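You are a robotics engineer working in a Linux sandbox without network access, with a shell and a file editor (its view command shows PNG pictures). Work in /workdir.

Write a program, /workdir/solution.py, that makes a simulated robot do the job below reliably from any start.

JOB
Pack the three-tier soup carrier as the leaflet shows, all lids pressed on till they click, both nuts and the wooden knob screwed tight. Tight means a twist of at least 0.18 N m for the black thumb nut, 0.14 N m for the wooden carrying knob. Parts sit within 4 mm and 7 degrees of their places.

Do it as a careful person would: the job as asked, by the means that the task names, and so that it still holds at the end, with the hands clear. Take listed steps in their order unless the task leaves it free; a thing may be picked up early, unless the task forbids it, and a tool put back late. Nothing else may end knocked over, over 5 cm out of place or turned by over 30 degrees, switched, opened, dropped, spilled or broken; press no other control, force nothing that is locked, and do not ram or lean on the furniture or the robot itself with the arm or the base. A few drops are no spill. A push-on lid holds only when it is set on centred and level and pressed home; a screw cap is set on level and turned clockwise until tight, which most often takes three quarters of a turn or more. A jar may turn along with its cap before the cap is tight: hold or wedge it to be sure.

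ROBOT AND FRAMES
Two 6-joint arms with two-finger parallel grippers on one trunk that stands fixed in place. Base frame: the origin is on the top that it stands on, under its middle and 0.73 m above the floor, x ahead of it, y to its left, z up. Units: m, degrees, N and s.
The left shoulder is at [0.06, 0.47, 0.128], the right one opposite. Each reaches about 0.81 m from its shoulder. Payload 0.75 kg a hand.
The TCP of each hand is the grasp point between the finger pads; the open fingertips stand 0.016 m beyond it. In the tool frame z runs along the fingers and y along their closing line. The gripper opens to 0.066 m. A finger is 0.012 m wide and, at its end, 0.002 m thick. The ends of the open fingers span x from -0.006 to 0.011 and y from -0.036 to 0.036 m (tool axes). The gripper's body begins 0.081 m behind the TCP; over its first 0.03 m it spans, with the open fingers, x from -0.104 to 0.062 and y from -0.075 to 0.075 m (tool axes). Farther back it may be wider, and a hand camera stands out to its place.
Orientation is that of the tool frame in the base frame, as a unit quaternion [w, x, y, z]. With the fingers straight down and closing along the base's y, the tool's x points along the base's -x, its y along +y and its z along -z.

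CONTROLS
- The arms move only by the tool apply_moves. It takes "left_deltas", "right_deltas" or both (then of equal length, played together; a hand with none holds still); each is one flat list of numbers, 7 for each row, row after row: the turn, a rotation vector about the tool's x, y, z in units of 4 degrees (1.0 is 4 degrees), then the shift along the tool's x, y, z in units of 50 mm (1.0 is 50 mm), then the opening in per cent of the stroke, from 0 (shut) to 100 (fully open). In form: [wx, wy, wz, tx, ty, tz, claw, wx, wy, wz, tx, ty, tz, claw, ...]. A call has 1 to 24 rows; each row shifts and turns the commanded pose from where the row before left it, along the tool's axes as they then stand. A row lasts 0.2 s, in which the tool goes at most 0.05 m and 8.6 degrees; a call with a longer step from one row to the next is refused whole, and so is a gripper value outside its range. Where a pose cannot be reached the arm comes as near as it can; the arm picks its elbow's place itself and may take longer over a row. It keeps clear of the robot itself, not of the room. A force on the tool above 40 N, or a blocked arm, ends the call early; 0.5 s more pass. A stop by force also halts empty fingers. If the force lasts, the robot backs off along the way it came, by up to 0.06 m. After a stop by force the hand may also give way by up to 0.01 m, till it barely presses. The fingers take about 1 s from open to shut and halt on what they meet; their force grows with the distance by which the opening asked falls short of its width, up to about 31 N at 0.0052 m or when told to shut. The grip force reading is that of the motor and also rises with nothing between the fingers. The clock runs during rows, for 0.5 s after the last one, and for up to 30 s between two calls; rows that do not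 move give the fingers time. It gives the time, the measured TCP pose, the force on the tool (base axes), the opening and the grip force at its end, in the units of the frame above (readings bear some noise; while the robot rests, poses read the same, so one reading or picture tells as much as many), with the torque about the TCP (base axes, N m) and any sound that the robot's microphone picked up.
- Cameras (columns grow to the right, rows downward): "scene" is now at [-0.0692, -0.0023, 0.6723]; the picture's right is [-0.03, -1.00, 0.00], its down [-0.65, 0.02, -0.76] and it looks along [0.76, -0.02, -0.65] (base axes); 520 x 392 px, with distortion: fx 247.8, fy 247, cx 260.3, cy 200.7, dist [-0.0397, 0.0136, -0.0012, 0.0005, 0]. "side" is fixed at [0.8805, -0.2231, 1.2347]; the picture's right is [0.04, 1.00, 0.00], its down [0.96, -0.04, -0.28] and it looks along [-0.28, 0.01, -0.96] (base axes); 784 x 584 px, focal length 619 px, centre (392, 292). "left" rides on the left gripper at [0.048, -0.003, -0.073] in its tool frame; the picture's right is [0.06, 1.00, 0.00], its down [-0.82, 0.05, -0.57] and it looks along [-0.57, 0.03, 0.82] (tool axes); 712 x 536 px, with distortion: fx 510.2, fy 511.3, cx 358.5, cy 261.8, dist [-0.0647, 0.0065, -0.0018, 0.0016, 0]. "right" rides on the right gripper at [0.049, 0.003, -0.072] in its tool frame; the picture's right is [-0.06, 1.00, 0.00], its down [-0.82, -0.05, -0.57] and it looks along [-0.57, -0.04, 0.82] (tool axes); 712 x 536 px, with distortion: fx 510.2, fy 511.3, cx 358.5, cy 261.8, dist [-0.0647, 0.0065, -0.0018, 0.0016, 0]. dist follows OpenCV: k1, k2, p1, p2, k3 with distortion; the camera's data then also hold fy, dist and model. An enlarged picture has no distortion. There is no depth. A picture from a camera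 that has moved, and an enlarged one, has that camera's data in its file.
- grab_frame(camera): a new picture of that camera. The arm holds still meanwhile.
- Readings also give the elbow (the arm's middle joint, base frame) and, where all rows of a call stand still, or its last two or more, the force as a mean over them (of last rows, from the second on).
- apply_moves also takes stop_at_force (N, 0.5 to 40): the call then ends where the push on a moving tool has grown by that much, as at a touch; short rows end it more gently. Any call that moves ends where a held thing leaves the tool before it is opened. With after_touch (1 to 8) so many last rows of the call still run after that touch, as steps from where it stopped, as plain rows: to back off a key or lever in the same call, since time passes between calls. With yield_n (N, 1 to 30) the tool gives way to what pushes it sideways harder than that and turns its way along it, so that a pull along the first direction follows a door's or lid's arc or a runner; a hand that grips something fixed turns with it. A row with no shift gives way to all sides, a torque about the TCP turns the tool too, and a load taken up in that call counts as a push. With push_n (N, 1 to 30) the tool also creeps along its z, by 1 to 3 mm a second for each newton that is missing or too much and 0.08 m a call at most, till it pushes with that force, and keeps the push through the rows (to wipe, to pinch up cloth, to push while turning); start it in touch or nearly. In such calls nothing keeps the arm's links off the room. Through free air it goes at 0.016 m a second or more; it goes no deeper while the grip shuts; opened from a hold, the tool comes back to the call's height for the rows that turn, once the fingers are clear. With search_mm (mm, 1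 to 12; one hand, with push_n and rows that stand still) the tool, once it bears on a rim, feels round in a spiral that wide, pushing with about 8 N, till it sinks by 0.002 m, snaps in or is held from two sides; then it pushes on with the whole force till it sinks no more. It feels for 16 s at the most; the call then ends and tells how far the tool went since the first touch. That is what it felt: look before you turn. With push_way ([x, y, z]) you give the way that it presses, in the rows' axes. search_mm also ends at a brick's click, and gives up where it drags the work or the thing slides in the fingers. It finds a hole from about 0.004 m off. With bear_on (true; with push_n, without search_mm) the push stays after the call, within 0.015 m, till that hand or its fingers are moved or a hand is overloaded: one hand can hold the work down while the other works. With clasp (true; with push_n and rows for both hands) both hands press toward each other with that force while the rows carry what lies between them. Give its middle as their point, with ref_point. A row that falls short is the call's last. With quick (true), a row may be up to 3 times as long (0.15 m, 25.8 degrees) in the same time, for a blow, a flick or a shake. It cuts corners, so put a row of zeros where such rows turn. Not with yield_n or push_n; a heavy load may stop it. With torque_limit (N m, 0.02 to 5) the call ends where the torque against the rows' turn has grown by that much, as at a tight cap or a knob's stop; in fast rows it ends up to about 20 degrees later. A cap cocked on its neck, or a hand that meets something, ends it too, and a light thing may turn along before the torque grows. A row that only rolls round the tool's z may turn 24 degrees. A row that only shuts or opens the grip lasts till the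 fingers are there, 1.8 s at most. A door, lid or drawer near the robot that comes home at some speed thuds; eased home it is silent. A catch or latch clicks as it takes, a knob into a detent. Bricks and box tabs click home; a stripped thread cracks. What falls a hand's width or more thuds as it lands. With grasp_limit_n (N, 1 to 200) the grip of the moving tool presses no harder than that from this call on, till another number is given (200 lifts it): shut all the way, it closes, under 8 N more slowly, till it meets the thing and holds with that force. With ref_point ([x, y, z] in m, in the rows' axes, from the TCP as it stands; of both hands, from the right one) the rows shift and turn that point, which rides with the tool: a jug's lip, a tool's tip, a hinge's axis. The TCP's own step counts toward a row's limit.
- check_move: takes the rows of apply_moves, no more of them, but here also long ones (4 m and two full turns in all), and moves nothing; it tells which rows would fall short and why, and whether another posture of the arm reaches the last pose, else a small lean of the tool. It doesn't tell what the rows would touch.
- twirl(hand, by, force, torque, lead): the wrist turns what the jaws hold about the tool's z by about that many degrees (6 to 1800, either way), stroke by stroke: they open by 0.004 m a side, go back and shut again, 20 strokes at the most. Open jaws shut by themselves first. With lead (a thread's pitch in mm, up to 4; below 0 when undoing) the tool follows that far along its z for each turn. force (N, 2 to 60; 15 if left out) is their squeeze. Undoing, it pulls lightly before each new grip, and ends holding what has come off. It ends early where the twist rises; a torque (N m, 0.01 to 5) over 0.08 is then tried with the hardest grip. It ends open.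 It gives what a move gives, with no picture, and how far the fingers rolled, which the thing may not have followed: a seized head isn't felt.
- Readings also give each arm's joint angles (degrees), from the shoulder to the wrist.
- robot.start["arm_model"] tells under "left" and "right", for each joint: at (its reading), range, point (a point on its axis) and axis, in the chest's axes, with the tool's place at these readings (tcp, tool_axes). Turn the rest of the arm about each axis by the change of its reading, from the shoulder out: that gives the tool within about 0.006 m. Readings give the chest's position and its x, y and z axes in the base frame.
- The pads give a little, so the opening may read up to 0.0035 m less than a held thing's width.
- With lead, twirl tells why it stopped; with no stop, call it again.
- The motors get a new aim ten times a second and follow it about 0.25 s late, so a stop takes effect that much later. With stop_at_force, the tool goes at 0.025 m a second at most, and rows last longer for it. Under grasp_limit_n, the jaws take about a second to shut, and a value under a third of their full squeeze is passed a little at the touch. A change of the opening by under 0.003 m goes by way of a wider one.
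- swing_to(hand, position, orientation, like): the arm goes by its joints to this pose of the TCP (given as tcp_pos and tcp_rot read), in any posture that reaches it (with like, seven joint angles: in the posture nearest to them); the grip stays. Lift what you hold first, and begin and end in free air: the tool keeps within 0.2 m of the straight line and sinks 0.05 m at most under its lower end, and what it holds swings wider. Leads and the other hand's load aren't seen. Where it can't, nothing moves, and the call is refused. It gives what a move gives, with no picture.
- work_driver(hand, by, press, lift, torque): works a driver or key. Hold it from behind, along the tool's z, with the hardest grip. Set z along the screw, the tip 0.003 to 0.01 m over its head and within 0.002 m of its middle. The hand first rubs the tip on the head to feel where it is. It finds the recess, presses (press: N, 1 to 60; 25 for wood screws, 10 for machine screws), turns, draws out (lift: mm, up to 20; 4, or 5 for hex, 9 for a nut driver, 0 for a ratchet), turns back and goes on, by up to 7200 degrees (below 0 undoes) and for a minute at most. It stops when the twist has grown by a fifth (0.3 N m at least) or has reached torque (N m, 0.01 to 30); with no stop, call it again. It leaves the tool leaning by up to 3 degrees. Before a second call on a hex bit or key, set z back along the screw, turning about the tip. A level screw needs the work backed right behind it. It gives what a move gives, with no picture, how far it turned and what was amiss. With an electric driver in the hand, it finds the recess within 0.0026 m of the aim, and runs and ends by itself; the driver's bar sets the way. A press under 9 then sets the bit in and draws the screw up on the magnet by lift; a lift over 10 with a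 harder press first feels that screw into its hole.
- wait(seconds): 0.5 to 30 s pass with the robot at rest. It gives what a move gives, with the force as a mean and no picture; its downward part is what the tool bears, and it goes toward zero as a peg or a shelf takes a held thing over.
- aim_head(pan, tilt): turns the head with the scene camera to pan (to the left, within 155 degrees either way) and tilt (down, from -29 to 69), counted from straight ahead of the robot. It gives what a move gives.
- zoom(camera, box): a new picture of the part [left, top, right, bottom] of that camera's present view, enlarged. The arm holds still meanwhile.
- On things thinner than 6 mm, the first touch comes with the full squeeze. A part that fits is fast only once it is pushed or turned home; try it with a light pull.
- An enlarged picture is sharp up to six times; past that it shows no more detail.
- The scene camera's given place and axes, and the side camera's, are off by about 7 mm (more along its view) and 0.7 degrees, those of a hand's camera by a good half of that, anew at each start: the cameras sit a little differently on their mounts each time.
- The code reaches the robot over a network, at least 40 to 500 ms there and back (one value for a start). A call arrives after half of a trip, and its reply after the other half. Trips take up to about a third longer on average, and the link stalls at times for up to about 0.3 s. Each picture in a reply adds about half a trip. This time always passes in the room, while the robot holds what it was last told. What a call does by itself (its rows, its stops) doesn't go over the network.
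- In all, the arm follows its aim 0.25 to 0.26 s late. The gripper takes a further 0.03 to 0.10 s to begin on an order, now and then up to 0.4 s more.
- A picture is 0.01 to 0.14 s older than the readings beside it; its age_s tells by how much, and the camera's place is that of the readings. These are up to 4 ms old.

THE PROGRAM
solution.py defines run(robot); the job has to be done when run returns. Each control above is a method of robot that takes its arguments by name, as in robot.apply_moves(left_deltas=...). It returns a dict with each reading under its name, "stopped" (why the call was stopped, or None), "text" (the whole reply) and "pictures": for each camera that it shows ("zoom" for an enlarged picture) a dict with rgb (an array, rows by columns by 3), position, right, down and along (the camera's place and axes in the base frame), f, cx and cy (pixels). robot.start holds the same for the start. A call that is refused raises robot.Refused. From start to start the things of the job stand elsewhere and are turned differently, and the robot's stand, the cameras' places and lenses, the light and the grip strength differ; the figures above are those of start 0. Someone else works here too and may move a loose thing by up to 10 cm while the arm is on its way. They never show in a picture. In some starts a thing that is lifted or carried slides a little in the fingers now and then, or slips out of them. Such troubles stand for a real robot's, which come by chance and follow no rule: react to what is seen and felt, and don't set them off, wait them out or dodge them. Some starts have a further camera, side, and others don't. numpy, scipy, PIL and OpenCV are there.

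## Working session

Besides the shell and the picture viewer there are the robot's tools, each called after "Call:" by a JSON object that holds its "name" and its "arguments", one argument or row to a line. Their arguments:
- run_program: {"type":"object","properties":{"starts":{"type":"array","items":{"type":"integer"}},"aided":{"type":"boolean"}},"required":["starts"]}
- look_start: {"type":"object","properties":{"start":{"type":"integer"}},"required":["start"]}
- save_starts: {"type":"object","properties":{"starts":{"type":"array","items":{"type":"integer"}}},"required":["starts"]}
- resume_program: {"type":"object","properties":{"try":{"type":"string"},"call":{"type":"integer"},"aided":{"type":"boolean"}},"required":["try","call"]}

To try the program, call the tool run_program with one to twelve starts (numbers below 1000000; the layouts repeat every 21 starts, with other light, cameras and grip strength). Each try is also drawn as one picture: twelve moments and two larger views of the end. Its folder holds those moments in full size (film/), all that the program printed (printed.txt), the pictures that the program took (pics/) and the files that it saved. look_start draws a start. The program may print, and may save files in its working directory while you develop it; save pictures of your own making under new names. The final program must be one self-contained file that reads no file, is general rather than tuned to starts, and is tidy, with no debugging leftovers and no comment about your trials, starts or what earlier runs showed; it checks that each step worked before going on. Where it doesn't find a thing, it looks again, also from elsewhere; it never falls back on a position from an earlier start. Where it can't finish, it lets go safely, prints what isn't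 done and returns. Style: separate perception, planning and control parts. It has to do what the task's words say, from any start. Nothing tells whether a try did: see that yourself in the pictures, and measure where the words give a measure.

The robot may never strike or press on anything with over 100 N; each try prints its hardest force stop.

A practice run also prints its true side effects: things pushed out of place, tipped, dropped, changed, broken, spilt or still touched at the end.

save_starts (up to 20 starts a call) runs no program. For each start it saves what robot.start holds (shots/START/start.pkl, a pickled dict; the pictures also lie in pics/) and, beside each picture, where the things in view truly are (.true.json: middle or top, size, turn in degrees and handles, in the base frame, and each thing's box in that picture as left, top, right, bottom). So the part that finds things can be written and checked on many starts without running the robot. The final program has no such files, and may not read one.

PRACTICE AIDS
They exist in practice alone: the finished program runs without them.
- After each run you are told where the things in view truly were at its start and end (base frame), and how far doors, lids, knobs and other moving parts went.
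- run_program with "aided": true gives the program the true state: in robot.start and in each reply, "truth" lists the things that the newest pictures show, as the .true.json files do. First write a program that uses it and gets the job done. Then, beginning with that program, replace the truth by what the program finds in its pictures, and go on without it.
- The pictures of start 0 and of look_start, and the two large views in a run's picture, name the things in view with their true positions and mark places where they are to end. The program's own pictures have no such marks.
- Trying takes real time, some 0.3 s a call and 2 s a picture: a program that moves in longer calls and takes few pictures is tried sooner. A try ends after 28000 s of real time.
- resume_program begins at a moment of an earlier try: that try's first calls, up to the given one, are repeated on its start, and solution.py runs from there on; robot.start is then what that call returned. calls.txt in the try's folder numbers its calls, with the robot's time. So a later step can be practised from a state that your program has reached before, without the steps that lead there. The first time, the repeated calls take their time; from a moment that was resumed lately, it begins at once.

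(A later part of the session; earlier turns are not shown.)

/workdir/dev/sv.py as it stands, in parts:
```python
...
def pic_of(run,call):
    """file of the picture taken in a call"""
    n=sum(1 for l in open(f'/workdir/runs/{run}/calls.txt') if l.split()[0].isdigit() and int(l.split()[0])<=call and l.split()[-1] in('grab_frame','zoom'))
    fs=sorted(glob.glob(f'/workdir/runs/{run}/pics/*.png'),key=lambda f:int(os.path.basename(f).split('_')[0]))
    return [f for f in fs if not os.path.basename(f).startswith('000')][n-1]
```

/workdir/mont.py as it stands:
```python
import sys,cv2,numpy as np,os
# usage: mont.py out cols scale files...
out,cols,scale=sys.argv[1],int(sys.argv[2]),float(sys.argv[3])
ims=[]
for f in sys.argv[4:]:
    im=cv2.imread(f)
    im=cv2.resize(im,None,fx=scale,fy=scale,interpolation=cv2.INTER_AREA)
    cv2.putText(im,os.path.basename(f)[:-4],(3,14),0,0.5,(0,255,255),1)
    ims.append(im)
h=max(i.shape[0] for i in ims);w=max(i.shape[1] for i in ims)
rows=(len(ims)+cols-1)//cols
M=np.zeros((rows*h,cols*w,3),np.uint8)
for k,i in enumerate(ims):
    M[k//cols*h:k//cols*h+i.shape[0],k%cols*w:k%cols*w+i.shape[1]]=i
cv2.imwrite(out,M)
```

```bash
cd /workdir && cat lr; ls; ls runs 2>/dev/null | tail -5; W=170 ./lr 041 62 555 600
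```

```text
#!/bin/bash
# lr run start from to
awk -v a=$3 -v b=$4 '$1>=a && $1<=b' /workdir/runs/$1_start$2/log.txt | grep -v MARK | sed -E "s/ [0-9]+s +/ /; s/; the commanded.*//" | cut -c1-${W:-140}
build.py
dev
fk
lg
log.txt
lr
mont.py
pics
py
runs
shots
sm
solution.py
src
start0
v
041_start74
041_start75
041_start86
041_start90
041_start94
555 sink 7.8 [-0.5 -0.4 -6.7] F [-1.0 -1.0 2.2]
556 sink 1.1 [-0.0 -0.0 -0.5] F [-4.2 -6.2 0.5]
557 see right pot lid ok q0.81 v0.94 s0.3 [-0.1 0.0 -0.2 0.0 0.0 0.0] +1
557 gate True [-0.5 0.2 -3.2 -0.3 0.3 -0.0]
558 sink 6.3 [-0.2 -0.3 -5.3] F [-4.7 -6.8 -0.3]
559 sink 1.0 [-0.0 -0.0 -0.2] F [-4.0 -5.6 0.9]
559 letgo [-0.8 -0.1 1.8] tilt 1
567 see right pot lid ok q0.67 v0.53 s0.9 [0.1 -0.9 0.4 -0.9 0.7 -0.1] +3
568 see scene pot lid ok q0.79 v1.00 s1.2 [0.1 0.4 -0.5 0.7 -0.2 -0.4] +4
569 see left pot lid ok q0.77 v0.70 s2.0 [-0.5 3.4 1.5 0.9 -0.3 -0.6] +4
569 SEAT pot lid False [-0.7 -0.5 1.3 0.1 0.4 -0.0]
571 off [47.0 -23.8 49.9] dq [-5.4 -3.3 -2.7 -3.0 -0.9 -1.4] q [57.4 13.2 98.1 -30.4 51.6 58.0] F [17.6 -2.4 29.7]
572 UNABLE the right hand is held up ['travel', 'follow', 'f', 'expect']
575 FASTEN pot lid right pitch 30 at [-4.3 0.0 37.1] cost 0.5 [419.5 -70.7 76.5]
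576 sink 5.0 [0.5 0.7 -3.1] F [0.1 -0.4 3.1]
577 push 10 [419.9 -71.7 93.3] F [2.6 3.4 6.4]
578 TEXT swing_to ['heard: snap']
578 push 15 [419.7 -72.0 93.1] F [-1.2 -4.8 5.5]
582 see right pot lid BAD q0.02 v1.00 s1.3 [-0.1 -0.4 2.0 -0.1 -1.0 -0.1] +0 green tin q0.04 v0.47 s1 pot lid q0.01 v0.90 s1 frame q0.32 v0.66 s1
583 see scene pot lid BAD q0.03 v0.84 s0.5 [0.2 -0.3 0.5 0.3 -0.2 0.0] +0 green tin q0.10 v0.59 s1 frame q0.10 v0.63 s2 pot lid q0.14 v0.85 s1
584 see left pot lid BAD q0.14 v0.73 s2.8 [0.8 -0.5 3.6 2.0 -0.0 -0.0] +0 green tin q0.12 v0.61 s3 frame q0.10 v0.45 s1
585 see right pot lid ok q0.77 v0.73 s4.7 [-3.7 -22.4 -0.1 1.5 0.5 0.0] +0 green tin q0.04 v0.47 s2 pot lid q0.02 v0.90 s1 frame q0.34 v0.62 s1
586 see scene pot lid ok q0.81 v0.71 s0.8 [1.0 -0.6 -1.2 -0.1 -0.1 0.2] +0 green tin q0.10 v0.57 s1 frame q0.12 v0.61 s1 pot lid q0.10 v0.85 s1 pot q0.06 v0.66 s1
587 see left pot lid ok q0.66 v0.40 s1.0 [-0.2 -0.8 -0.3 -0.3 0.2 0.2] +0 green tin q0.13 v0.61 s2 pot q0.12 v0.40 s1 frame q0.12 v0.47 s2
587 UNABLE the frame is not where it was ['press', 'withdraw', 'inspect', 'check_standing']
589 see right frame BAD q0.14 v0.38 s1.3 [-0.3 -1.9 0.1 -0.8 -0.0 -0.1] +1 green tin q0.20 v0.62 s5 pot lid q0.20 v1.00 s2 pot q0.06 v0.53 s2
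590 see scene frame BAD q0.13 v0.61 s2.8 [2.2 -1.1 -0.3 0.2 0.3 -2.9] +1 green tin q0.12 v0.72 s2 pot lid q0.14 v0.85 s1 pot q0.10 v0.52 s1
591 see left frame BAD q0.15 v0.51 s3.1 [2.9 -2.8 -0.5 -0.2 -0.5 -1.4] +1 green tin q0.13 v0.62 s2 blue tin q0.14 v0.31 s2 pot q0.18 v0.40 s3
592 see right frame BAD q0.25 v0.33 s3.2 [-3.2 -1.2 -0.0 0.1 -1.3 -12.3] +1 green tin q0.30 v0.63 s3 pot lid q0.10 v0.68 s1 pot q0.09 v0.48 s1
593 see scene frame BAD q0.45 v0.59 s4.9 [-5.9 -3.3 2.3 -2.5 1.4 -5.2] +1 blue tin q0.54 v0.41 s6 green tin q0.65 v0.66 s7 pot lid q0.12 v0.68 s1 pot q0.25 v0.46 s3
594 see left frame BAD q0.17 v0.62 s2.9 [-2.0 -2.7 -1.4 -0.2 1.0 -3.9] +0 green tin q0.54 v0.81 s6 blue tin q0.35 v0.34 s5 pot lid q0.10 v0.36 s2 pot q0.20 v0.38 s2
594 FIND frame [428.1 -64.0 0.0]
```

```bash
cd /workdir && sed -n 564,576p runs/041_start62/calls.txt | cut -c1-420; ls runs/041_start62/ck | tail -30 | tr '\n' ' '; ls runs/041_start62/pics | awk -F_ '$1>=560 && $1<=590' | tr '\n' ' '; cat dev/rv.py; cat dev/sv.py
```

```text
564 915.5 s apply_moves
565 920.0 s apply_moves
566 922.8 s apply_moves
567 922.9 s grab_frame
568 923.4 s zoom
569 923.9 s zoom
570 926.5 s apply_moves
571 931.4 s apply_moves
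572 932.4 s swing_to
573 934.7 s apply_moves
574 938.9 s apply_moves
575 940.5 s apply_moves
576 941.5 s swing_to
102_246.3_carried.pkl 149_310.4_done.pkl 195_374.6_done.pkl 229_426.3_done.pkl 269_493.6_done.pkl 321_574.1_done.pkl 383_647.1_done.pkl 412_688.5_done.pkl 471_788.3_done.pkl 518_852.9_done.pkl 54_134.0_surveyed.pkl 563_right.json 563_right.png 566_right.json 566_right.png 570_right.json 570_right.png 574_right.json 574_right.png 575_zoom.json 575_zoom.png 576_zoom.json 576_zoom.png 578_right.json 578_right.png 579_zoom.json 579_zoom.png 580_zoom.json 580_zoom.png """rebuild views of a run from ov/ numbers"""
import sys;sys.path.insert(0,'/workdir/dev')
from harness import *
import json
from scipy.optimize import minimize
def ck(run,n): return U(open(min(glob.glob(f'/workdir/runs/{run}/ck/*'),key=lambda f:abs(int(os.path.basename(f).split('_')[0])-n)),'rb')).load()
_c={}
def view(run,job,n,cam):
    W=job.world;ov=cv2.resize(cv2.imread(f'/workdir/runs/{run}/ov/{n}.jpg'),(64,48),interpolation=cv2.INTER_AREA).astype(float)
    if run not in _c: _c[run]={f:cv2.resize(cv2.imread(f),(64,48),interpolation=cv2.INTER_AREA).astype(float) for f in sorted(glob.glob(f'/workdir/runs/{run}/pics/*.png'))}
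    e={f:np.abs(i-ov)[12:36,16:48].mean() for f,i in _c[run].items()};f=max(f for f in e if e[f]<min(e.values())+.15)
    p=json.load(open(f[:-3]+'json'));p['rgb']=cv2.imread(f)[...,::-1];c=W.cameras[cam];a=c.parent
    if a: W.filter.move(a,a.chain.joints(read_camera_pose(p)@inverse(c.read_mount)),FULL_OPENING)
    v=View(p,c,{});W.enter(v);return v
def edge_score(v,shape,pose,things=(),grain=.25*MM):
    k=Kind.__new__(Kind);k.surface=NUT.surface*shape.radius/NUT.shape.radius*1.1
    p=v.__dict__.setdefault('pp',None) or patch_around(v,k,pose,4*MM,grain);v.pp=p
    pts,px,nr,_=p.outline(shape,pose,list(things),2);o,w=p.peaks(px,nr,3)
    return np.sqrt((w*np.exp(-.5*(o/.8)**2)).max(1)).mean()
"""survey views of a run"""
from rv import *
def pic(run,job,f):
    W=job.world;p=json.load(open(f[:-3]+'json'));p['rgb']=cv2.imread(f)[...,::-1]
    cam=os.path.basename(f)[:-4].split('_')[1];c=W.cameras['scene' if cam=='zoom' else cam];a=c.parent
    post={s:(b.q,FULL_OPENING) for s,b in W.arms.items()}
    if a: post[cam]=(a.chain.joints(read_camera_pose(p)@inverse(c.read_mount)),FULL_OPENING)
    v=View(p,c,post);v.file=f;return v
def views(run,job,a=14,b=55):
    fs=[f for f in sorted(glob.glob(f'/workdir/runs/{run}/pics/*.png'),key=lambda f:int(os.path.basename(f).split('_')[0])) if a<=int(os.path.basename(f).split('_')[0])<=b and 'scene' not in f]
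    return [pic(run,job,f) for f in fs]
def pic_of(run,call):
    """file of the picture taken in a call"""
    n=sum(1 for l in open(f'/workdir/runs/{run}/calls.txt') if l.split()[0].isdigit() and int(l.split()[0])<=call and l.split()[-1] in('grab_frame','zoom'))
    fs=sorted(glob.glob(f'/workdir/runs/{run}/pics/*.png'),key=lambda f:int(os.path.basename(f).split('_')[0]))
    return [f for f in fs if not os.path.basename(f).startswith('000')][n-1]
```

```bash
cd /workdir && cat src/b_kinematics.py; sed -n 1,130p src/e_belief.py
```

```text
from a_geometry import *

# -----------------------------------------------------------------------------
# The arms and the hands
# -----------------------------------------------------------------------------

UPPER_ARM = np.array([0.05955, 0.0, 0.3])
FOREARM = 0.3
WRIST_TO_TCP = 0.19974
TOOL_AXES = rot_y(np.pi / 2)
JOINT_LOW = np.array([-90, -23, 21, -150, 8, -172]) * DEG
JOINT_HIGH = np.array([90, 68, 168, 150, 121, 172]) * DEG
SHOULDER, WRIST_ROLL = np.eye(6)[[1, 5]]
# The upper arm and the forearm are two rows of balls, side by side, which run together toward the wrist.
LINK_RADIUS = 0.027
BONE_SHARES = np.vstack([np.linspace([1, 0, 0], [0, 1, 0], 14, endpoint=False), np.linspace([0, 1, 0], [0, 0, 1], 15)])
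BONE_SPREADS = np.interp(BONE_SHARES[:, 2], [0.2, 0.67], [0.024, 0.012])
# How much deeper than these balls the housing of the elbow hangs.
BONE_SAGS = np.repeat(np.interp(BONE_SHARES[:, 1], [0.6, 0.75], [0, 0.018]), 2)
CAMERA_IN_TOOL = np.array([0.048, 0.0, -0.073])
CAMERA_PITCH = 35 * DEG
FULL_OPENING = 0.0659
TIP, PAD = np.array([[4, 0, 15.5], [2, 0, 8]]) * MM

# Sections through a finger: its z, its span in x, and its span in y from the tip's inner face.
FINGER_SECTIONS = ((15.5, (-1.2, 9.2), (0, 1.8)), (-33, (-19, 18.5), (4.5, 23.5)),
                   (-42, (-24, 28), (5.5, 26)), (-55, (-29, 29), (7, 27)), (-81, (-22, 22), (7, 27)))


def finger_shape(sign):
    corners = [[(x, sign * y, z) for x in xs for y in ys] for z, xs, ys in FINGER_SECTIONS]
    return Shape(Hull(np.vstack(corners[:2])), Hull(np.vstack(corners[1:])))


def slab(outline, half_width):
    return Hull([(x, y, z) for x, z in outline for y in (-half_width, half_width)])


FINGERS = {sign: finger_shape(sign) for sign in (1, -1)}
PALM = Shape(
    Hull([(x * sx, y * sy, z) for x, y, z in ((22, 75, -81), (22, 75, -112), (24, 25, -81), (33, 25, -122))
          for sx in (1, -1) for sy in (1, -1)]),
    slab([(40, -79), (53, -70), (62, -83), (49, -92)], 12),
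    slab([(-101.5, -95.7), (-63.5, -113.5), (-73, -134), (-111, -116.5)], 22),
    slab([(-25, -112), (-66, -120), (-73, -140), (-25, -150)], 16),
    box((-32, 32), (-30, 30), (-175, -120)))


def hand_solids(tool, opening):
    """The shapes of a hand, each with its pose."""
    return [(shape, tool @ make_pose([0, sign * opening / 2, 0])) for sign, shape in FINGERS.items()] + [(PALM, tool)]


class Chain:
    """The nominal kinematics of one arm, with the same joint signs on both sides."""

    def __init__(self, shoulder):
        self.shoulder = np.array(shoulder, float)

    def links(self, q):
        """The tool's pose, and a point on and the direction of each joint's axis."""
        waist = rot_z(q[0])
        upper = waist @ rot_y(q[1])
        fore = upper @ rot_y(q[2] - np.pi / 2)
        rolled = fore @ rot_x(q[3])
        hand = rolled @ rot_y(q[4])
        elbow = self.shoulder + upper @ UPPER_ARM
        wrist = elbow + fore[:, 0] * FOREARM
        tool = make_pose(wrist + hand[:, 0] * WRIST_TO_TCP, hand @ rot_x(q[5]) @ TOOL_AXES)
        points = np.array([self.shoulder, self.shoulder, elbow, wrist, wrist, wrist])
        axes = np.array([UP, waist[:, 1], waist[:, 1], fore[:, 0], rolled[:, 1], hand[:, 0]])
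        return tool, points, axes

    def tool(self, q):
        return self.links(q)[0]

    def bones(self, q):
        """The middles of the balls that make up the upper arm and the forearm, from the shoulder out."""
        _, points, axes = self.links(q)
        sides = [BONE_SHARES @ points[1:4] + np.outer(way * BONE_SPREADS, axes[1]) for way in (1, -1)]
        return np.stack(sides, 1).reshape(-1, 3)

    def jacobian(self, q):
        tool, points, axes = self.links(q)
        return np.vstack([np.cross(axes, tool[:3, 3] - points).T, axes.T])

    def weight_torques(self, q, load=None):
        """The torque of gravity on each joint; load is (mass, place in the tool frame)."""
        tool, points, axes = self.links(q)
        masses = [(0.8, 0.3 * points[1] + 0.7 * points[2], 2), (0.85, 0.4 * points[2] + 0.6 * points[3], 3),
                  (0.95, apply(tool, [0, 0, -0.13]), 6)]
        if load is not None:
            masses.append((load[0], apply(tool, load[1]), 6))
        torques = np.zeros(6)
        for mass, place, count in masses:
            arms = place - points[:count]
            torques[:count] += 9.81 * mass * (arms[:, 0] * axes[:count, 1] - arms[:, 1] * axes[:count, 0])
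        return torques

    def joints(self, tool):
        """The elbow-up joint angles for a tool pose, or None if it is out of reach."""
        hand = tool[:3, :3] @ TOOL_AXES.T
        wrist = tool[:3, 3] - hand[:, 0] * WRIST_TO_TCP - self.shoulder
        span, upper = norm(wrist), norm(UPPER_ARM)
        if not 0.05 < span < upper + FOREARM:
            return None
        crook = np.arctan2(UPPER_ARM[0], UPPER_ARM[2])
        waist = np.arctan2(wrist[1], wrist[0])
        lift = np.arccos((upper ** 2 + span ** 2 - FOREARM ** 2) / (2 * upper * span))
        shoulder = np.arctan2(norm(wrist[:2]), wrist[2]) - lift - crook
        elbow = np.arccos((span ** 2 - upper ** 2 - FOREARM ** 2) / (2 * upper * FOREARM)) + crook
        rest = (rot_z(waist) @ rot_y(shoulder + elbow - np.pi / 2)).T @ hand
        return np.array([waist, shoulder, elbow, np.arctan2(rest[1, 0], -rest[2, 0]),
                         np.arccos(np.clip(rest[0, 0], -1, 1)), np.arctan2(rest[0, 1], rest[0, 2])])
from d_vision import *

# =============================================================================
# Perception: what is known of the arms, the cameras and the things
# =============================================================================

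USUAL_TORQUES = np.array([0, 6.0, 3.5, 0, 0.2, 0])
DRIFT_SPAN = 0.5


def sigmas(across, height, tilt, turn):
    """The uncertainty of a pose, from millimetres and degrees."""
    return np.array([across * MM, across * MM, height * MM, tilt * DEG, tilt * DEG, turn * DEG])


class Placed:
    """Something with an uncertain pose, fixed to a parent or else to the table."""

    parent = None
    first_sigmas = np.zeros(6)

    def __init__(self, relative=None, parent=None):
        self.relative, self.parent = relative, parent

    @property
    def pose(self):
        return self.parent.pose @ self.relative if self.parent else self.relative

    def slopes(self, size):
        """How the pose changes with the filter's unknowns."""
        if self.parent:
            axes = self.parent.pose[:3, :3]
            slopes = lever(axes @ self.relative[:3, 3]) @ self.parent.slopes(size)
        else:
            axes, slopes = np.eye(3), np.zeros((6, size))
        slopes[:, self.slots] = np.kron(np.eye(2), axes)
        return slopes

    def leeway(self, spread):
        """The covariance of a move by about spread. What is in a hand turns about the pads."""
        turning = lever(self.relative[:3, 3] - PAD) if isinstance(self.parent, ArmModel) else np.eye(6)
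        return turning * spread ** 2 @ turning.T

    def correct(self, change):
        if self.relative is not None:
            self.relative = changed(self.relative, change)


class Thing(Placed):
    """One thing of a kind. guise is what it looks like while a grip deforms it."""

    seated, guise, last_spot = False, None, None

    def __init__(self, kind):
        super().__init__()
        self.kind, self.name, self.grips_tried = kind, kind.name, []

    @property
    def found(self):
        return self.relative is not None and (not isinstance(self.parent, Thing) or self.parent.found)

    @property
    def middle(self):
        return apply(self.pose, self.kind.shape.middle)

    @property
    def toppled(self):
        return tilt_of(self.pose) > 45 * DEG

    def lose(self):
        self.last_spot = self.middle * [1, 1, 0]
        self.relative, self.parent, self.seated = None, None, False

    def rides_on(self, other):
        return self is other or self.parent is other or isinstance(self.parent, Thing) and self.parent.rides_on(other)


class Camera(Placed):
    def __init__(self, name, relative, parent=None):
        super().__init__(relative, parent)
        self.name, self.read_mount, self.table_colour = name, relative, None
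        self.first_sigmas = sigmas(5, 5, 0.4, 0.4) if parent else sigmas(9, 9, 0.7, 0.7)
        self.sums = 0.01 * np.eye(6, 7)

    def tool_at(self, given, last_read):
        """The pose that the tool reads at the time of a picture, from the camera's pose as given with that.

        The given place is off by one shift along the tool's axes and one along the base's.
        Both are fitted to the tool's positions as last read before each picture.
        """
        tool = given @ inverse(self.read_mount)
        slopes = np.c_[tool[:3, :3], np.eye(3)]
        self.sums += slopes.T @ np.c_[slopes, last_read - tool[:3, 3]]
        return shifted(tool, slopes @ np.linalg.solve(self.sums[:, :6], self.sums[:, 6]))


class ArmModel:
    """Where a hand truly is, given the joint readings q.

    The unknowns are the joints' offsets, their give under load, the base's
    pose, and a remainder that drifts as the arm moves.
    """

    drift_sigmas = sigmas(0.2, 0.2, 0.04, 0.04)
    first_sigmas = np.r_[np.array([1, 0.5, 0.5, 3, 3, 3]) * DEG, np.array([0, 0.05, 0.1, 0.3, 0.3, 0]) * DEG,
                         sigmas(7, 4, 0.4, 0.1), drift_sigmas]

    def __init__(self, chain, q):
        self.chain, self.q, self.opening, self.load = chain, q, FULL_OPENING, None
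        self.errors = np.zeros(len(self.first_sigmas))
        self.correct(self.errors)

    def correct(self, change):
        self.errors = self.errors + change
        shoulder = make_pose(self.chain.shoulder)
        self.base = changed(shoulder, self.errors[12:18]) @ inverse(shoulder)
        self.pose = self.tool(self.q)

    def strain(self, q):
        return self.chain.weight_torques(q, self.load) - USUAL_TORQUES

    def offsets(self, q):
        return self.errors[:6] + self.errors[6:12] * self.strain(q)

    def tool(self, q):
        return changed(self.base @ self.chain.tool(q + self.offsets(q)), self.errors[18:])

    def joints(self, tool):
        """The readings at which the tool truly has that pose, or None if it cannot."""
        q = self.chain.joints(inverse(self.base) @ changed(tool, -self.errors[18:]))
```

```bash
cd /workdir && cat > /tmp/a.py <<'E'
from sv import *
for c in (567,568,569,582,583,584): print(c,pic_of('041_start62',c))
E
./py /tmp/a.py; python mont.py /tmp/m.png 3 0.6 runs/041_start62/ov/567.jpg runs/041_start62/ov/568.jpg runs/041_start62/ov/569.jpg runs/041_start62/ov/582.jpg runs/041_start62/ov/583.jpg runs/041_start62/ov/584.jpg; grep -n "def viewpoints" -A32 src/h_grips.py; sed -n 130,165p src/e_belief.py
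```

```text
567 /workdir/runs/041_start62/pics/611_right.png
568 /workdir/runs/041_start62/pics/612_zoom.png
569 /workdir/runs/041_start62/pics/613_zoom.png
582 /workdir/runs/041_start62/pics/626_right.png
583 /workdir/runs/041_start62/pics/627_zoom.png
584 /workdir/runs/041_start62/pics/628_zoom.png
369:def viewpoints(world, arm, thing, tool):
370-    """Tool poses from which the hand's camera shows a thing, at first those turned about as the given one."""
371-    middle, points = (thing.middle + apply(tool, PAD)) / 2, apply(thing.pose, thing.kind.surface[::5])
372-    distances = np.array([1, 1.3, 1.7, 2.2]) * (0.12 + thing.kind.shape.radius)
373-    alike = [tool[:3, :3] @ rot_y(max(np.arcsin(-tool[2, 0]) - most * DEG, 0)) for most in (15, 30, 45)]
374-    options = (option for turnings in (alike, facing(arm, middle, (15, 32, 50, 65), (0, 50, -50)))
375-               for option in sights(world, arm, thing, middle, points, distances, turnings))
376-    return plainest_first(options, 0.6 if thing.parent or thing.kind is FRAME else 0.3)
377-
378-
379-def watchpoints(world, arm, thing):
380-    """Tool poses from which an idle hand's camera shows the foot of what the other hand holds, at best from a new side."""
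381-    def sameness(pose):
382-        ways = [unit((apply(tool, CAMERA_IN_TOOL) - foot)[:2]) for tool in (pose, arm.pose)]
383-        return max(ways[0] @ ways[1] - np.cos(40 * DEG), 0)
384-
385-    foot = thing.pose[:3, 3]
386-    turnings = [axes @ rotation(SIGHT * roll * DEG) for roll in (0, 75, -75)
387-                for axes in facing(arm, foot, (50, 35, 20), (0, 20, -20, 40, -40, 60, -60, 80, -80, 100, -100))]
388-    points = np.vstack([foot + ring(15, 3, 12), np.linspace(foot, thing.middle, 5)[1:]])
389-    options = sights(world, arm, thing, 0.6 * foot + 0.4 * thing.middle, points, (0.24, 0.31, 0.4), turnings)
390-    return plainest_first(((hidden + sameness(pose), pose) for hidden, pose in options), 0.05)
391-
392-
393-# -----------------------------------------------------------------------------
394-# The places in the carrier
395-# -----------------------------------------------------------------------------
396-
397-class Place:
398-    """A pose that is fixed to a thing, with the play that a part has there (millimetres)."""
399-
400-    def __init__(self, base, position, play):
401-        self.base, self.relative, self.play = base, make_pose(np.multiply(position, MM)), play * MM
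        q = self.chain.joints(inverse(self.base) @ changed(tool, -self.errors[18:]))
        if q is not None:
            q = q - self.offsets(q - self.errors[:6])
            if np.all((q > JOINT_LOW) & (q < JOINT_HIGH)):
                return q
        return None

    def nearest_joints(self, tool, most_lean=5 * DEG):
        """As joints; but where need be, the tool leans a little about its load or its tip."""
        pivot = make_pose(apply(tool, self.load[1] if self.load else TIP))
        axis = unit(np.cross(UP, pivot[:3, 3] - self.chain.shoulder))
        for lean in sorted(np.linspace(-most_lean, most_lean, 15), key=abs):
            if (q := self.joints(pivot @ make_pose(axes=rotation(axis * lean)) @ inverse(pivot) @ tool)) is not None:
                return q
        return None

    def lowered(self, q, depth):
        """The posture in which the shoulder alone has taken the tool down by depth."""
        return q - SHOULDER * depth / self.chain.jacobian(q)[2, 1]

    def slopes(self, size):
        jacobian = self.chain.jacobian(self.q + self.offsets(self.q))
        slopes = np.zeros((6, size))
        slopes[:, self.slots] = np.c_[jacobian, jacobian * self.strain(self.q),
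                                      lever(self.pose[:3, 3] - self.chain.shoulder), np.eye(6)]
        return slopes

    def bones(self, q):
        return apply(self.base, self.chain.bones(q + self.errors[:6]))

    def solids(self):
        """The hand's and the arm's shapes, each with its pose."""
        return [*hand_solids(self.pose, self.opening), (Shape(Balls(self.bones(self.q), LINK_RADIUS)), np.eye(4))]


class Filter:
```

View /tmp/m.png

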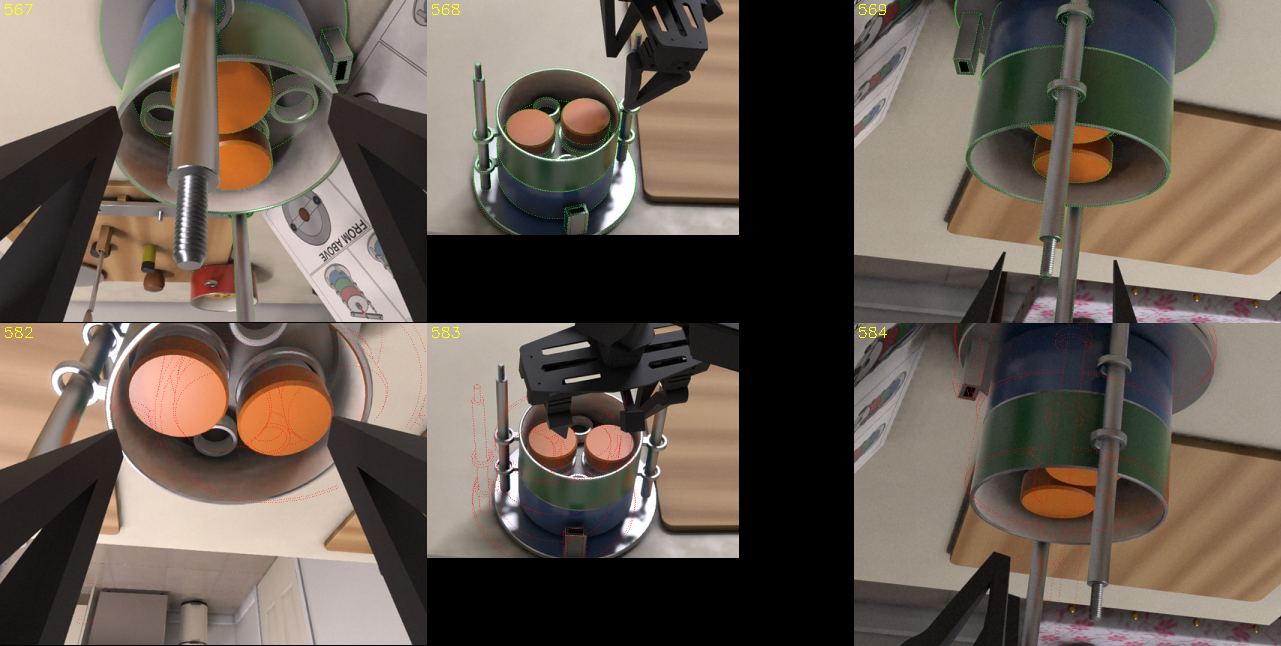

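```bash
cd /workdir && grep -E "FASTEN|stroke|UNABLE" runs/041_start74/log.txt | cut -c1-150 | tail -42; sed -n 335,368p src/h_grips.py; sed -n 393,450p src/h_grips.py
```

```text
241 515s UNABLE no hand can take the roll ['f', 'fill', 'bring', 'plan_move']
397 771s UNABLE the right hand is held up ['f', 'settle', 'f', 'expect']
469 907s FASTEN pot lid right pitch 20 at [-2.9 0.0 36.8] cost 0.5 [421.2 17.6 76.5]
533 1035s UNABLE the right hand is held up ['travel', 'follow', 'f', 'expect']
536 1046s FASTEN pot lid right pitch 20 at [-2.9 0.0 36.8] cost 0.7 [419.6 -37.5 76.7]
793 1540s FASTEN steel lid left pitch 38 at [-5.3 0.0 45.9] cost 0.6 [420.3 -10.9 146.5]
876 1666s FASTEN nut left pitch 15 at [-2.8 0.0 22.7] cost 0.3 [421.4 63.0 182.0]
883 1676s   stroke [-20.0 20.0] 14 0.14 -> 40 False [74.0 -0.9 181.8] [420.1 -11.0]
891 1686s   stroke [-20.0 20.0] 14 0.14 -> 40 False [73.9 -0.7 181.5] [420.3 -10.7]
899 1697s   stroke [-20.0 20.0] 14 0.14 -> 40 False [73.9 -0.6 181.5] [420.3 -10.7]
907 1708s   stroke [-20.0 20.0] 14 0.14 -> 40 False [73.9 -0.5 181.3] [420.4 -10.7]
915 1718s   stroke [-20.0 20.0] 14 0.14 -> 40 False [73.9 -0.5 181.3] [420.5 -10.4]
923 1733s   stroke [-75.0 75.0] 14 0.14 -> 150 False [73.9 -0.4 181.3] [420.3 -10.3]
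932 1749s   stroke [-75.0 75.0] 14 0.14 -> 150 False [74.1 -0.2 180.9] [420.8 -10.1]
940 1764s   stroke [-75.0 75.0] 14 0.14 -> 150 False [74.1 -0.2 180.5] [420.7 -10.2]
948 1778s   stroke [-75.0 75.0] 14 0.14 -> 150 False [74.1 -0.0 180.1] [421.0 -10.1]
956 1794s   stroke [-75.0 75.0] 14 0.14 -> 150 False [74.1 0.0 179.7] [421.1 -10.1]
964 1809s   stroke [-75.0 75.0] 14 0.14 -> 150 False [74.1 0.0 179.3] [421.2 -10.3]
972 1824s   stroke [-75.0 75.0] 14 0.14 -> 150 False [74.1 0.1 178.9] [420.9 -10.3]
980 1839s   stroke [-75.0 75.0] 14 0.14 -> 150 False [74.1 0.0 178.5] [420.8 -10.3]
988 1853s   stroke [-75.0 75.0] 14 0.14 -> 150 False [74.0 0.0 178.0] [421.0 -10.2]
996 1868s   stroke [-75.0 75.0] 14 0.14 -> 150 False [74.0 0.1 177.7] [421.1 -10.3]
1004 1883s   stroke [-75.0 75.0] 14 0.14 -> 150 False [73.9 0.1 177.2] [421.1 -10.4]
1012 1898s   stroke [-75.0 75.0] 14 0.14 -> 150 False [73.9 0.2 176.8] [421.1 -10.6]
1021 1914s   stroke [-75.0 75.0] 14 0.14 -> 150 False [73.9 0.1 176.4] [421.1 -10.4]
1030 1929s   stroke [-75.0 75.0] 14 0.14 -> 114 True [73.9 0.1 176.0] [421.4 -10.3]
1039 1948s   stroke [-25.0 25.0] 200 0.35 -> 46 False [73.6 0.1 175.9] [421.1 -10.3]
1047 1965s   stroke [-25.0 25.0] 200 0.35 -> 46 False [73.6 0.2 175.7] [421.2 -10.6]
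1056 1984s   stroke [-25.0 25.0] 200 0.35 -> 46 False [73.6 0.2 175.7] [421.0 -10.7]
1062 1996s UNABLE the fingers missed the nut ['fill', 'screw', 'f', 'stroke']
1066 2009s FASTEN nut left pitch 15 at [-2.8 0.0 22.7] cost 0.4 [429.2 63.0 175.9]
1074 2024s   stroke [-70.0 75.0] 14 0.14 -> 127 False [73.6 0.3 175.7] [424.6 -10.6]
1093 2047s   stroke [-70.0 75.0] 14 0.14 -> 88 False [73.8 -0.2 177.9] [433.8 -10.8]
1099 2047s UNABLE the nut is not where it was ['f', 'fill', 'screw', 'check_standing']
1119 2083s UNABLE the left hand is held up ['lift', 'follow', 'f', 'expect']
1136 2119s UNABLE the frame is not where it was ['f', 'take', 'inspect', 'check_standing']
1144 2140s UNABLE the frame is not where it was ['f', 'take', 'inspect', 'check_standing']
1152 2161s UNABLE the frame is not where it was ['f', 'take', 'inspect', 'check_standing']
                break
        ends.append(angle - way * 5 * DEG)
    return ends


def sights(world, arm, thing, middle, points, distances, turnings):
    """Yields clear tool poses from which the hand's camera faces a middle, each after the share of points that is hidden."""
    room = Room(world, arm)
    others = [*world.solids(but=thing), *(solid for other in world.arms.values() if other is not arm for solid in other.solids())]
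    for distance, axes in itertools.product(distances, turnings):
        eye = middle - axes @ SIGHT * distance
        pose = make_pose(eye - axes @ CAMERA_IN_TOOL, axes)
        q = arm.joints(pose)
        if awkwardness(q) < 2 and room.clearance(q, FULL_OPENING, None) > TRAVEL_MARGIN:
            yield np.any([shape.hides(place, eye, points) for shape, place in others], 0).mean(), pose


def plainest_first(options, most_hidden):
    """Yields the poses of sights: those with little hidden in their order, then the others."""
    poorer = []
    for hidden, pose in options:
        if hidden < most_hidden:
            yield pose
        else:
            poorer.append((hidden, pose))
    yield from (pose for _, pose in sorted(poorer, key=rank))


def facing(arm, spot, leans, turns):
    """Tool axes that lean toward a spot from the arm's side (degrees)."""
    outward = np.arctan2(*(spot - arm.chain.shoulder)[1::-1])
    return [rot_z(outward + turn * DEG) @ rot_y(np.pi - lean * DEG) for lean in leans for turn in turns]


# -----------------------------------------------------------------------------
# The places in the carrier
# -----------------------------------------------------------------------------

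class Place:
    """A pose that is fixed to a thing, with the play that a part has there (millimetres)."""

    def __init__(self, base, position, play):
        self.base, self.relative, self.play = base, make_pose(np.multiply(position, MM)), play * MM

    @property
    def pose(self):
        return self.base.pose @ self.relative


class Seat(Place):
    """Where a part belongs.

    On its way down, it meets an edge at each gate, the last of them depth above the seat.
    It is let go at one of the drops, and stands proud by so much until it is pressed or screwed home.
    """

    def __init__(self, kind, base, position, depth, play, gates=(), drops=(), proud=0):
        super().__init__(base, position, play)
        self.kind, self.drops, self.proud = kind, np.multiply(drops or [proud], MM), proud * MM
        self.gates = [*gates, Place(base, np.add(position, UP * depth), play)]
        self.part, self.turned, self.retakes = None, 0.0, 0

    @property
    def tolerance(self):
        """How far off the part may seem to be. This grows where setting it in anew has not helped."""
        concession = np.interp(self.retakes, (0, 2, 4, 7), (0, 0.8, 1.1, 3.2))
        return ({YOKE: 7, SPOON: 5.5, PHIAL: 4}.get(self.kind, 2.8) + concession) * MM

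    def holds_part(self, proud=0.0):
        """Tells whether the part is believed to be in its seat, or at the most so far above. A stud centres what is on it."""
        if not self.part or not self.part.found or self.part.parent is not self.base:
            return False
        right = nearest_likeness(self.kind, self.pose, self.part.pose)
        miss = difference(self.part.pose, right)
        heights = (apply(self.part.pose, self.kind.surface) - apply(right, self.kind.surface))[:, 2]
        centred = norm(miss[:2]) < (0.8 * self.kind.foot if self.kind in (NUT, KNOB) else self.tolerance)
        down = heights.max() < (proud + 4.5 * MM if proud else self.tolerance)
        return centred and down and norm(miss[3:]) < (12 if proud else 6) * DEG


def spoon_seat(base, position):
    return Seat(SPOON, base, position, 34, 1.3, drops=(12, 19, 25))


def leaflet_seats(frame):
    """Yields the seats in the leaflet's order; each must have its part before the next is drawn."""
    rods = [Place(frame, (0, 0, 150), 4.5), Place(frame, (0, 0, 133), 2.2)]
    yield (blue := Seat(BLUE_TIN, frame, (0, 0, 8), 0, 2.2, rods))
    for x, y in itertools.product((24, -24), repeat=2):
        yield Seat(ROLL, blue.part, (x, y, 4), 20, 2.5, drops=(11, 16, 22, 30))
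    yield (green := Seat(GREEN_TIN, blue.part, (0, 0, 46), 4.2, 1.2, rods))
    pots = [Seat(POT, green.part, (x, 0, 4), 6.1, 1.5, drops=(0, 3, 8)) for x in (28, -28)]
```

```bash
cd /workdir && grep -n "^def \|^class \|    def " src/d_vision.py; sed -n '/^def best_turn/,/^def [a-z]*[^n](/p' src/d_vision.py | head -30; sed -n '/^class Fit/,$p' src/d_vision.py | head -120
```

```text
24:class Pinhole:
28:    def eye(self):
32:    def size(self):
35:    def depth(self, points):
38:    def project(self, points):
41:    def shows(self, points, border=2):
45:    def ray(self, pixels):
48:    def at_height(self, pixels, height):
52:    def bounds(self, points, border):
58:class View(Pinhole):
61:    def __init__(self, picture, camera, postures):
73:    def whole(self, scale, known=()):
80:    def past_robot(self):
85:    def visible(self, points, things):
95:def read_camera_pose(picture):
100:def table_colour(views, spots):
109:def edge_weight(gx, gy, normal):
116:def directions(normals):
120:class Patch(Pinhole):
123:    def __init__(self, view, low, high, scale):
132:    def visible(self, points, things):
136:    def outline(self, shape, pose, things, spacing):
146:    def peaks(self, pixels, normals, reach):
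158:    def map(self, key):
175:    def sweep(self, keys, pixels, reach):
184:    def sweep_edges(self, pixels, normals, reach):
187:    def sweep_colours(self, kind, pose, things, reach):
198:def whole_patch(view, half_octaves, known):
210:def in_the_way(view, things, middle, radius):
218:def patch_around(view, kind, pose, border, grain):
229:def top_shift(scores):
235:def rough_shift(view, kind, pose, prior, things):
255:def descend(edges, stiffness, change, steps, widths):
269:class Fit:
275:    def __init__(self, views, kind, pose, prior, things, finest=FINEST_GRAIN):
299:    def good(self):
303:    def passable(self):
309:    def absent(self):
312:    def weaken(self, prior, noise):
318:    def measure(self, reach, spacing):
330:    def colour(self):
336:def align(view, things):
352:def best_turn(view, kind, pose):
def best_turn(view, kind, pose):
    """The pose, turned about its own axis, at which a thing with a round body best matches the view."""
    patch = view.whole(view.depth(pose[:3, 3]) / view.f / (1.5 * MM))
    return max((pose @ make_pose(axes=rot_z(turn)) for turn in np.arange(0, kind.period, 5 * DEG)),
               key=lambda turned: patch.sweep_edges(*patch.outline(kind.shape, turned, None, 4)[1:3], 8).max())
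class Fit:
    """The pose near a given one at which a thing's edges best match some views.

    quality tells how much of the visible outline lies on edges, seen how much of it is visible.
    """

    def __init__(self, views, kind, pose, prior, things, finest=FINEST_GRAIN):
        self.quality = self.seen = self.surprise = 0.0
        middle = apply(pose, kind.shape.middle)
        self.kind, self.things = kind, {view: in_the_way(view, things, middle, kind.shape.radius + 0.02) for view in views}
        self.change, spread = rough_shift(views[0], kind, pose, prior, self.things[views[0]])
        stiffness = np.linalg.inv(prior)
        scatter = SCATTER @ np.linalg.cholesky(spread).T
        doubt = np.sqrt(np.trace(spread[:3, :3]) / 3) + np.sqrt(np.trace(spread[3:5, 3:5]) / 4) * kind.shape.radius
        finest = max(finest, kind.shape.radius / 300)
        for grain, reach, spacing, steps, widths in (
                (max(min(doubt / 3, kind.shape.radius / 25, 1.2 * MM), finest), 9, 5, scatter, (3, 2.4, 1.9, 1.5, 1.2, 1, 1)),
                (finest, 4, 4, scatter[:1], (1.6, 1.2, 1.0, 0.85, 0.7, 0.7))):
            self.pose = changed(pose, self.change)
            self.patches = [patch for view in views if (patch := patch_around(view, kind, self.pose, 2 * MM, grain))]
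            edges = self.measure(reach, spacing)
            if len(edges[0]) < 10:
                self.quality = self.seen = 0.0
                return
            step, self.information, self.quality = descend(edges, stiffness, self.change, steps, widths)
            self.change = self.change + step
        self.pose = changed(pose, self.change)
        self.surprise = np.sqrt(self.change @ stiffness @ self.change)

    @property
    def good(self):
        return self.quality > GOOD_FIT and self.seen > 0.15 and self.surprise < 5

    @property
    def passable(self):
        """A faint outline will do, if most of it is seen and it lies about where it was expected."""
        needed = FAINT_FIT + 0.2 * max(1 - self.seen, 0) + 0.012 * norm(self.change[:3]) / MM
        return self.good or self.quality > needed and self.seen > 0.3 and self.surprise < 3.2

    @property
    def absent(self):
        return self.quality < GOOD_FIT / 2 and self.seen > 0.6

    def weaken(self, prior, noise):
        """Makes the result what it would be if the measurement had this further noise."""
        stiffness, kept = np.linalg.inv(prior), np.linalg.inv(np.eye(6) + self.information @ noise)
        pull, self.information = kept @ (self.information + stiffness) @ self.change, kept @ self.information
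        self.change = np.linalg.solve(self.information + stiffness, pull)

    def measure(self, reach, spacing):
        """For each outline point, how it moves across its edge with the pose, and the edges near it."""
        rows, self.seen = [(np.zeros((0, 6)), np.zeros((0, 4)), np.zeros((0, 4)))], 0.0
        for patch in self.patches:
            points, pixels, normals, share = patch.outline(self.kind.shape, self.pose, self.things[patch.view], spacing)
            if len(points):
                pull = np.c_[normals * patch.f, -np.sum(normals * (pixels - patch.centre), 1)]
                pull = pull @ patch.pose[:3, :3].T / patch.depth(points)[:, None]
                rows.append((np.c_[pull, np.cross(points - self.pose[:3, 3], pull)], *patch.peaks(pixels, normals, reach)))
                self.seen += share
        return [np.vstack(column) for column in zip(*rows)]

    def colour(self):
        """How well the thing's colours agree with the views at the fitted pose."""
        return np.mean([patch.sweep_colours(self.kind, self.pose, self.things[patch.view], 0)[0, 0]
                        for patch in self.patches] or [0.0])


def align(view, things):
    """The camera pose, turned by up to some degrees, at which the things best match the view."""
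    patch = view.whole(0.35)
    best = (0.0, view.pose)
    for roll in np.arange(-8, 8.1, 1.0) * DEG:
        patch.pose = view.pose @ make_pose(axes=rot_z(roll))
        pixels, normals = (np.vstack(column) for column in zip(
            *(patch.outline(shape, pose, [], 4)[1:3] for shape, pose in things)))
        if len(pixels) > 40:
            score, shift = top_shift(patch.sweep_edges(pixels, normals, int(0.2 * patch.f)))
            middle = pixels.mean(0)
            turn = np.cross(unit(patch.ray(middle + shift)), unit(patch.ray(middle)))
            best = max(best, (score, changed(patch.pose, np.r_[0, 0, 0, turn])), key=rank)
    return best


def best_turn(view, kind, pose):
    """The pose, turned about its own axis, at which a thing with a round body best matches the view."""
    patch = view.whole(view.depth(pose[:3, 3]) / view.f / (1.5 * MM))
    return max((pose @ make_pose(axes=rot_z(turn)) for turn in np.arange(0, kind.period, 5 * DEG)),
               key=lambda turned: patch.sweep_edges(*patch.outline(kind.shape, turned, None, 4)[1:3], 8).max())
```

```bash
cd /workdir && W=200 ./lr 041 74 1029 1078; cd runs/041_start74/ov; python /workdir/mont.py /tmp/m.png 3 0.6 $(ls | sort -n | awk -F. '$1>=1031 && $1<=1064' | head -9)
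```

```text
1030 stroke [-75.0 75.0] 14 0.14 -> 114 True [73.9 0.1 176.0] [421.4 -10.3]
1031 see left nut ok q0.73 v1.00 s1.0 [-0.2 -0.4 -0.1 0.1 0.5 0.0] +4
1032 see right nut ok q0.81 v0.82 s1.2 [1.2 5.5 -1.8 -0.1 -0.2 -0.0] +5
1035 settle 1 [-0.1 1.3 11.3] -> [0.6 -0.1 0.3]
1036 fingers [27.2]
1037 sink 1.0 [0.1 -0.0 0.0] F [-8.2 8.5 0.0]
1039 stroke [-25.0 25.0] 200 0.35 -> 46 False [73.6 0.1 175.9] [421.1 -10.3]
1040 see left nut ok q0.81 v1.00 s0.6 [-0.3 0.3 0.2 -0.0 0.1 0.0] +4
1043 settle 1 [0.3 -0.2 11.4] -> [0.6 -0.3 0.4]
1044 fingers [26.9]
1045 sink 1.0 [0.0 -0.0 0.1] F [-5.9 8.2 0.5]
1047 stroke [-25.0 25.0] 200 0.35 -> 46 False [73.6 0.2 175.7] [421.2 -10.6]
1048 see left nut ok q0.81 v1.00 s0.4 [-0.2 0.2 0.3 -0.0 0.0 0.0] +4
1052 settle 2 [2.4 -0.5 11.9] -> [-0.1 0.4 -0.2]
1053 fingers [26.8]
1054 sink 1.0 [0.0 -0.0 0.1] F [-7.8 8.8 0.7]
1056 stroke [-25.0 25.0] 200 0.35 -> 46 False [73.6 0.2 175.7] [421.0 -10.7]
1057 see left nut ok q0.79 v1.00 s0.2 [-0.1 0.0 0.1 -0.1 0.1 -0.0] +4
1060 settle 1 [-5.9 1.4 11.7] -> [0.6 -0.1 1.3]
1061 fingers [34.8]
1062 UNABLE the fingers missed the nut ['fill', 'screw', 'f', 'stroke']
1066 FASTEN nut left pitch 15 at [-2.8 0.0 22.7] cost 0.4 [429.2 63.0 175.9]
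1069 settle 1 [-0.5 1.0 11.5] -> [1.1 -0.1 -0.1]
1070 fingers [29.3]
1071 sink 1.0 [0.1 0.1 0.2] F [-7.1 8.6 -1.0]
1072 TEXT apply_moves ['stopped in row 11 (left hand): the held thing left the tool
1074 stroke [-70.0 75.0] 14 0.14 -> 127 False [73.6 0.3 175.7] [424.6 -10.6]
1075 see left nut BAD q0.05 v0.85 s1.0 [0.4 0.4 -0.4 -0.2 0.2 -0.1] +0 yoke q0.18 v0.76 s2 frame q0.21 v0.46 s3 steel lid q0.03 v0.47 s2
1076 see scene nut BAD q0.19 v1.00 s1.6 [-2.3 -1.3 2.8 0.6 -0.5 -0.2] +0 red tin q0.23 v0.37 s4 steel lid q0.14 v0.53 s1 yoke q0.19 v0.68 s3
1077 see right nut BAD q0.11 v1.00 s0.7 [-0.9 -4.2 1.1 0.4 -0.1 0.0] +0 green tin q0.23 v0.30 s3 red tin q0.21 v0.35 s3 yoke q0.12 v0.85 s2 steel lid q0.15 v0.67 s3 frame q0.38 v0.31 s3
1078 see left nut BAD q0.06 v0.98 s1.9 [-0.7 -1.6 3.4 1.0 0.0 0.1] +0 yoke q0.18 v0.76 s2 frame q0.20 v0.46 s2 steel lid q0.06 v0.48 s3
```

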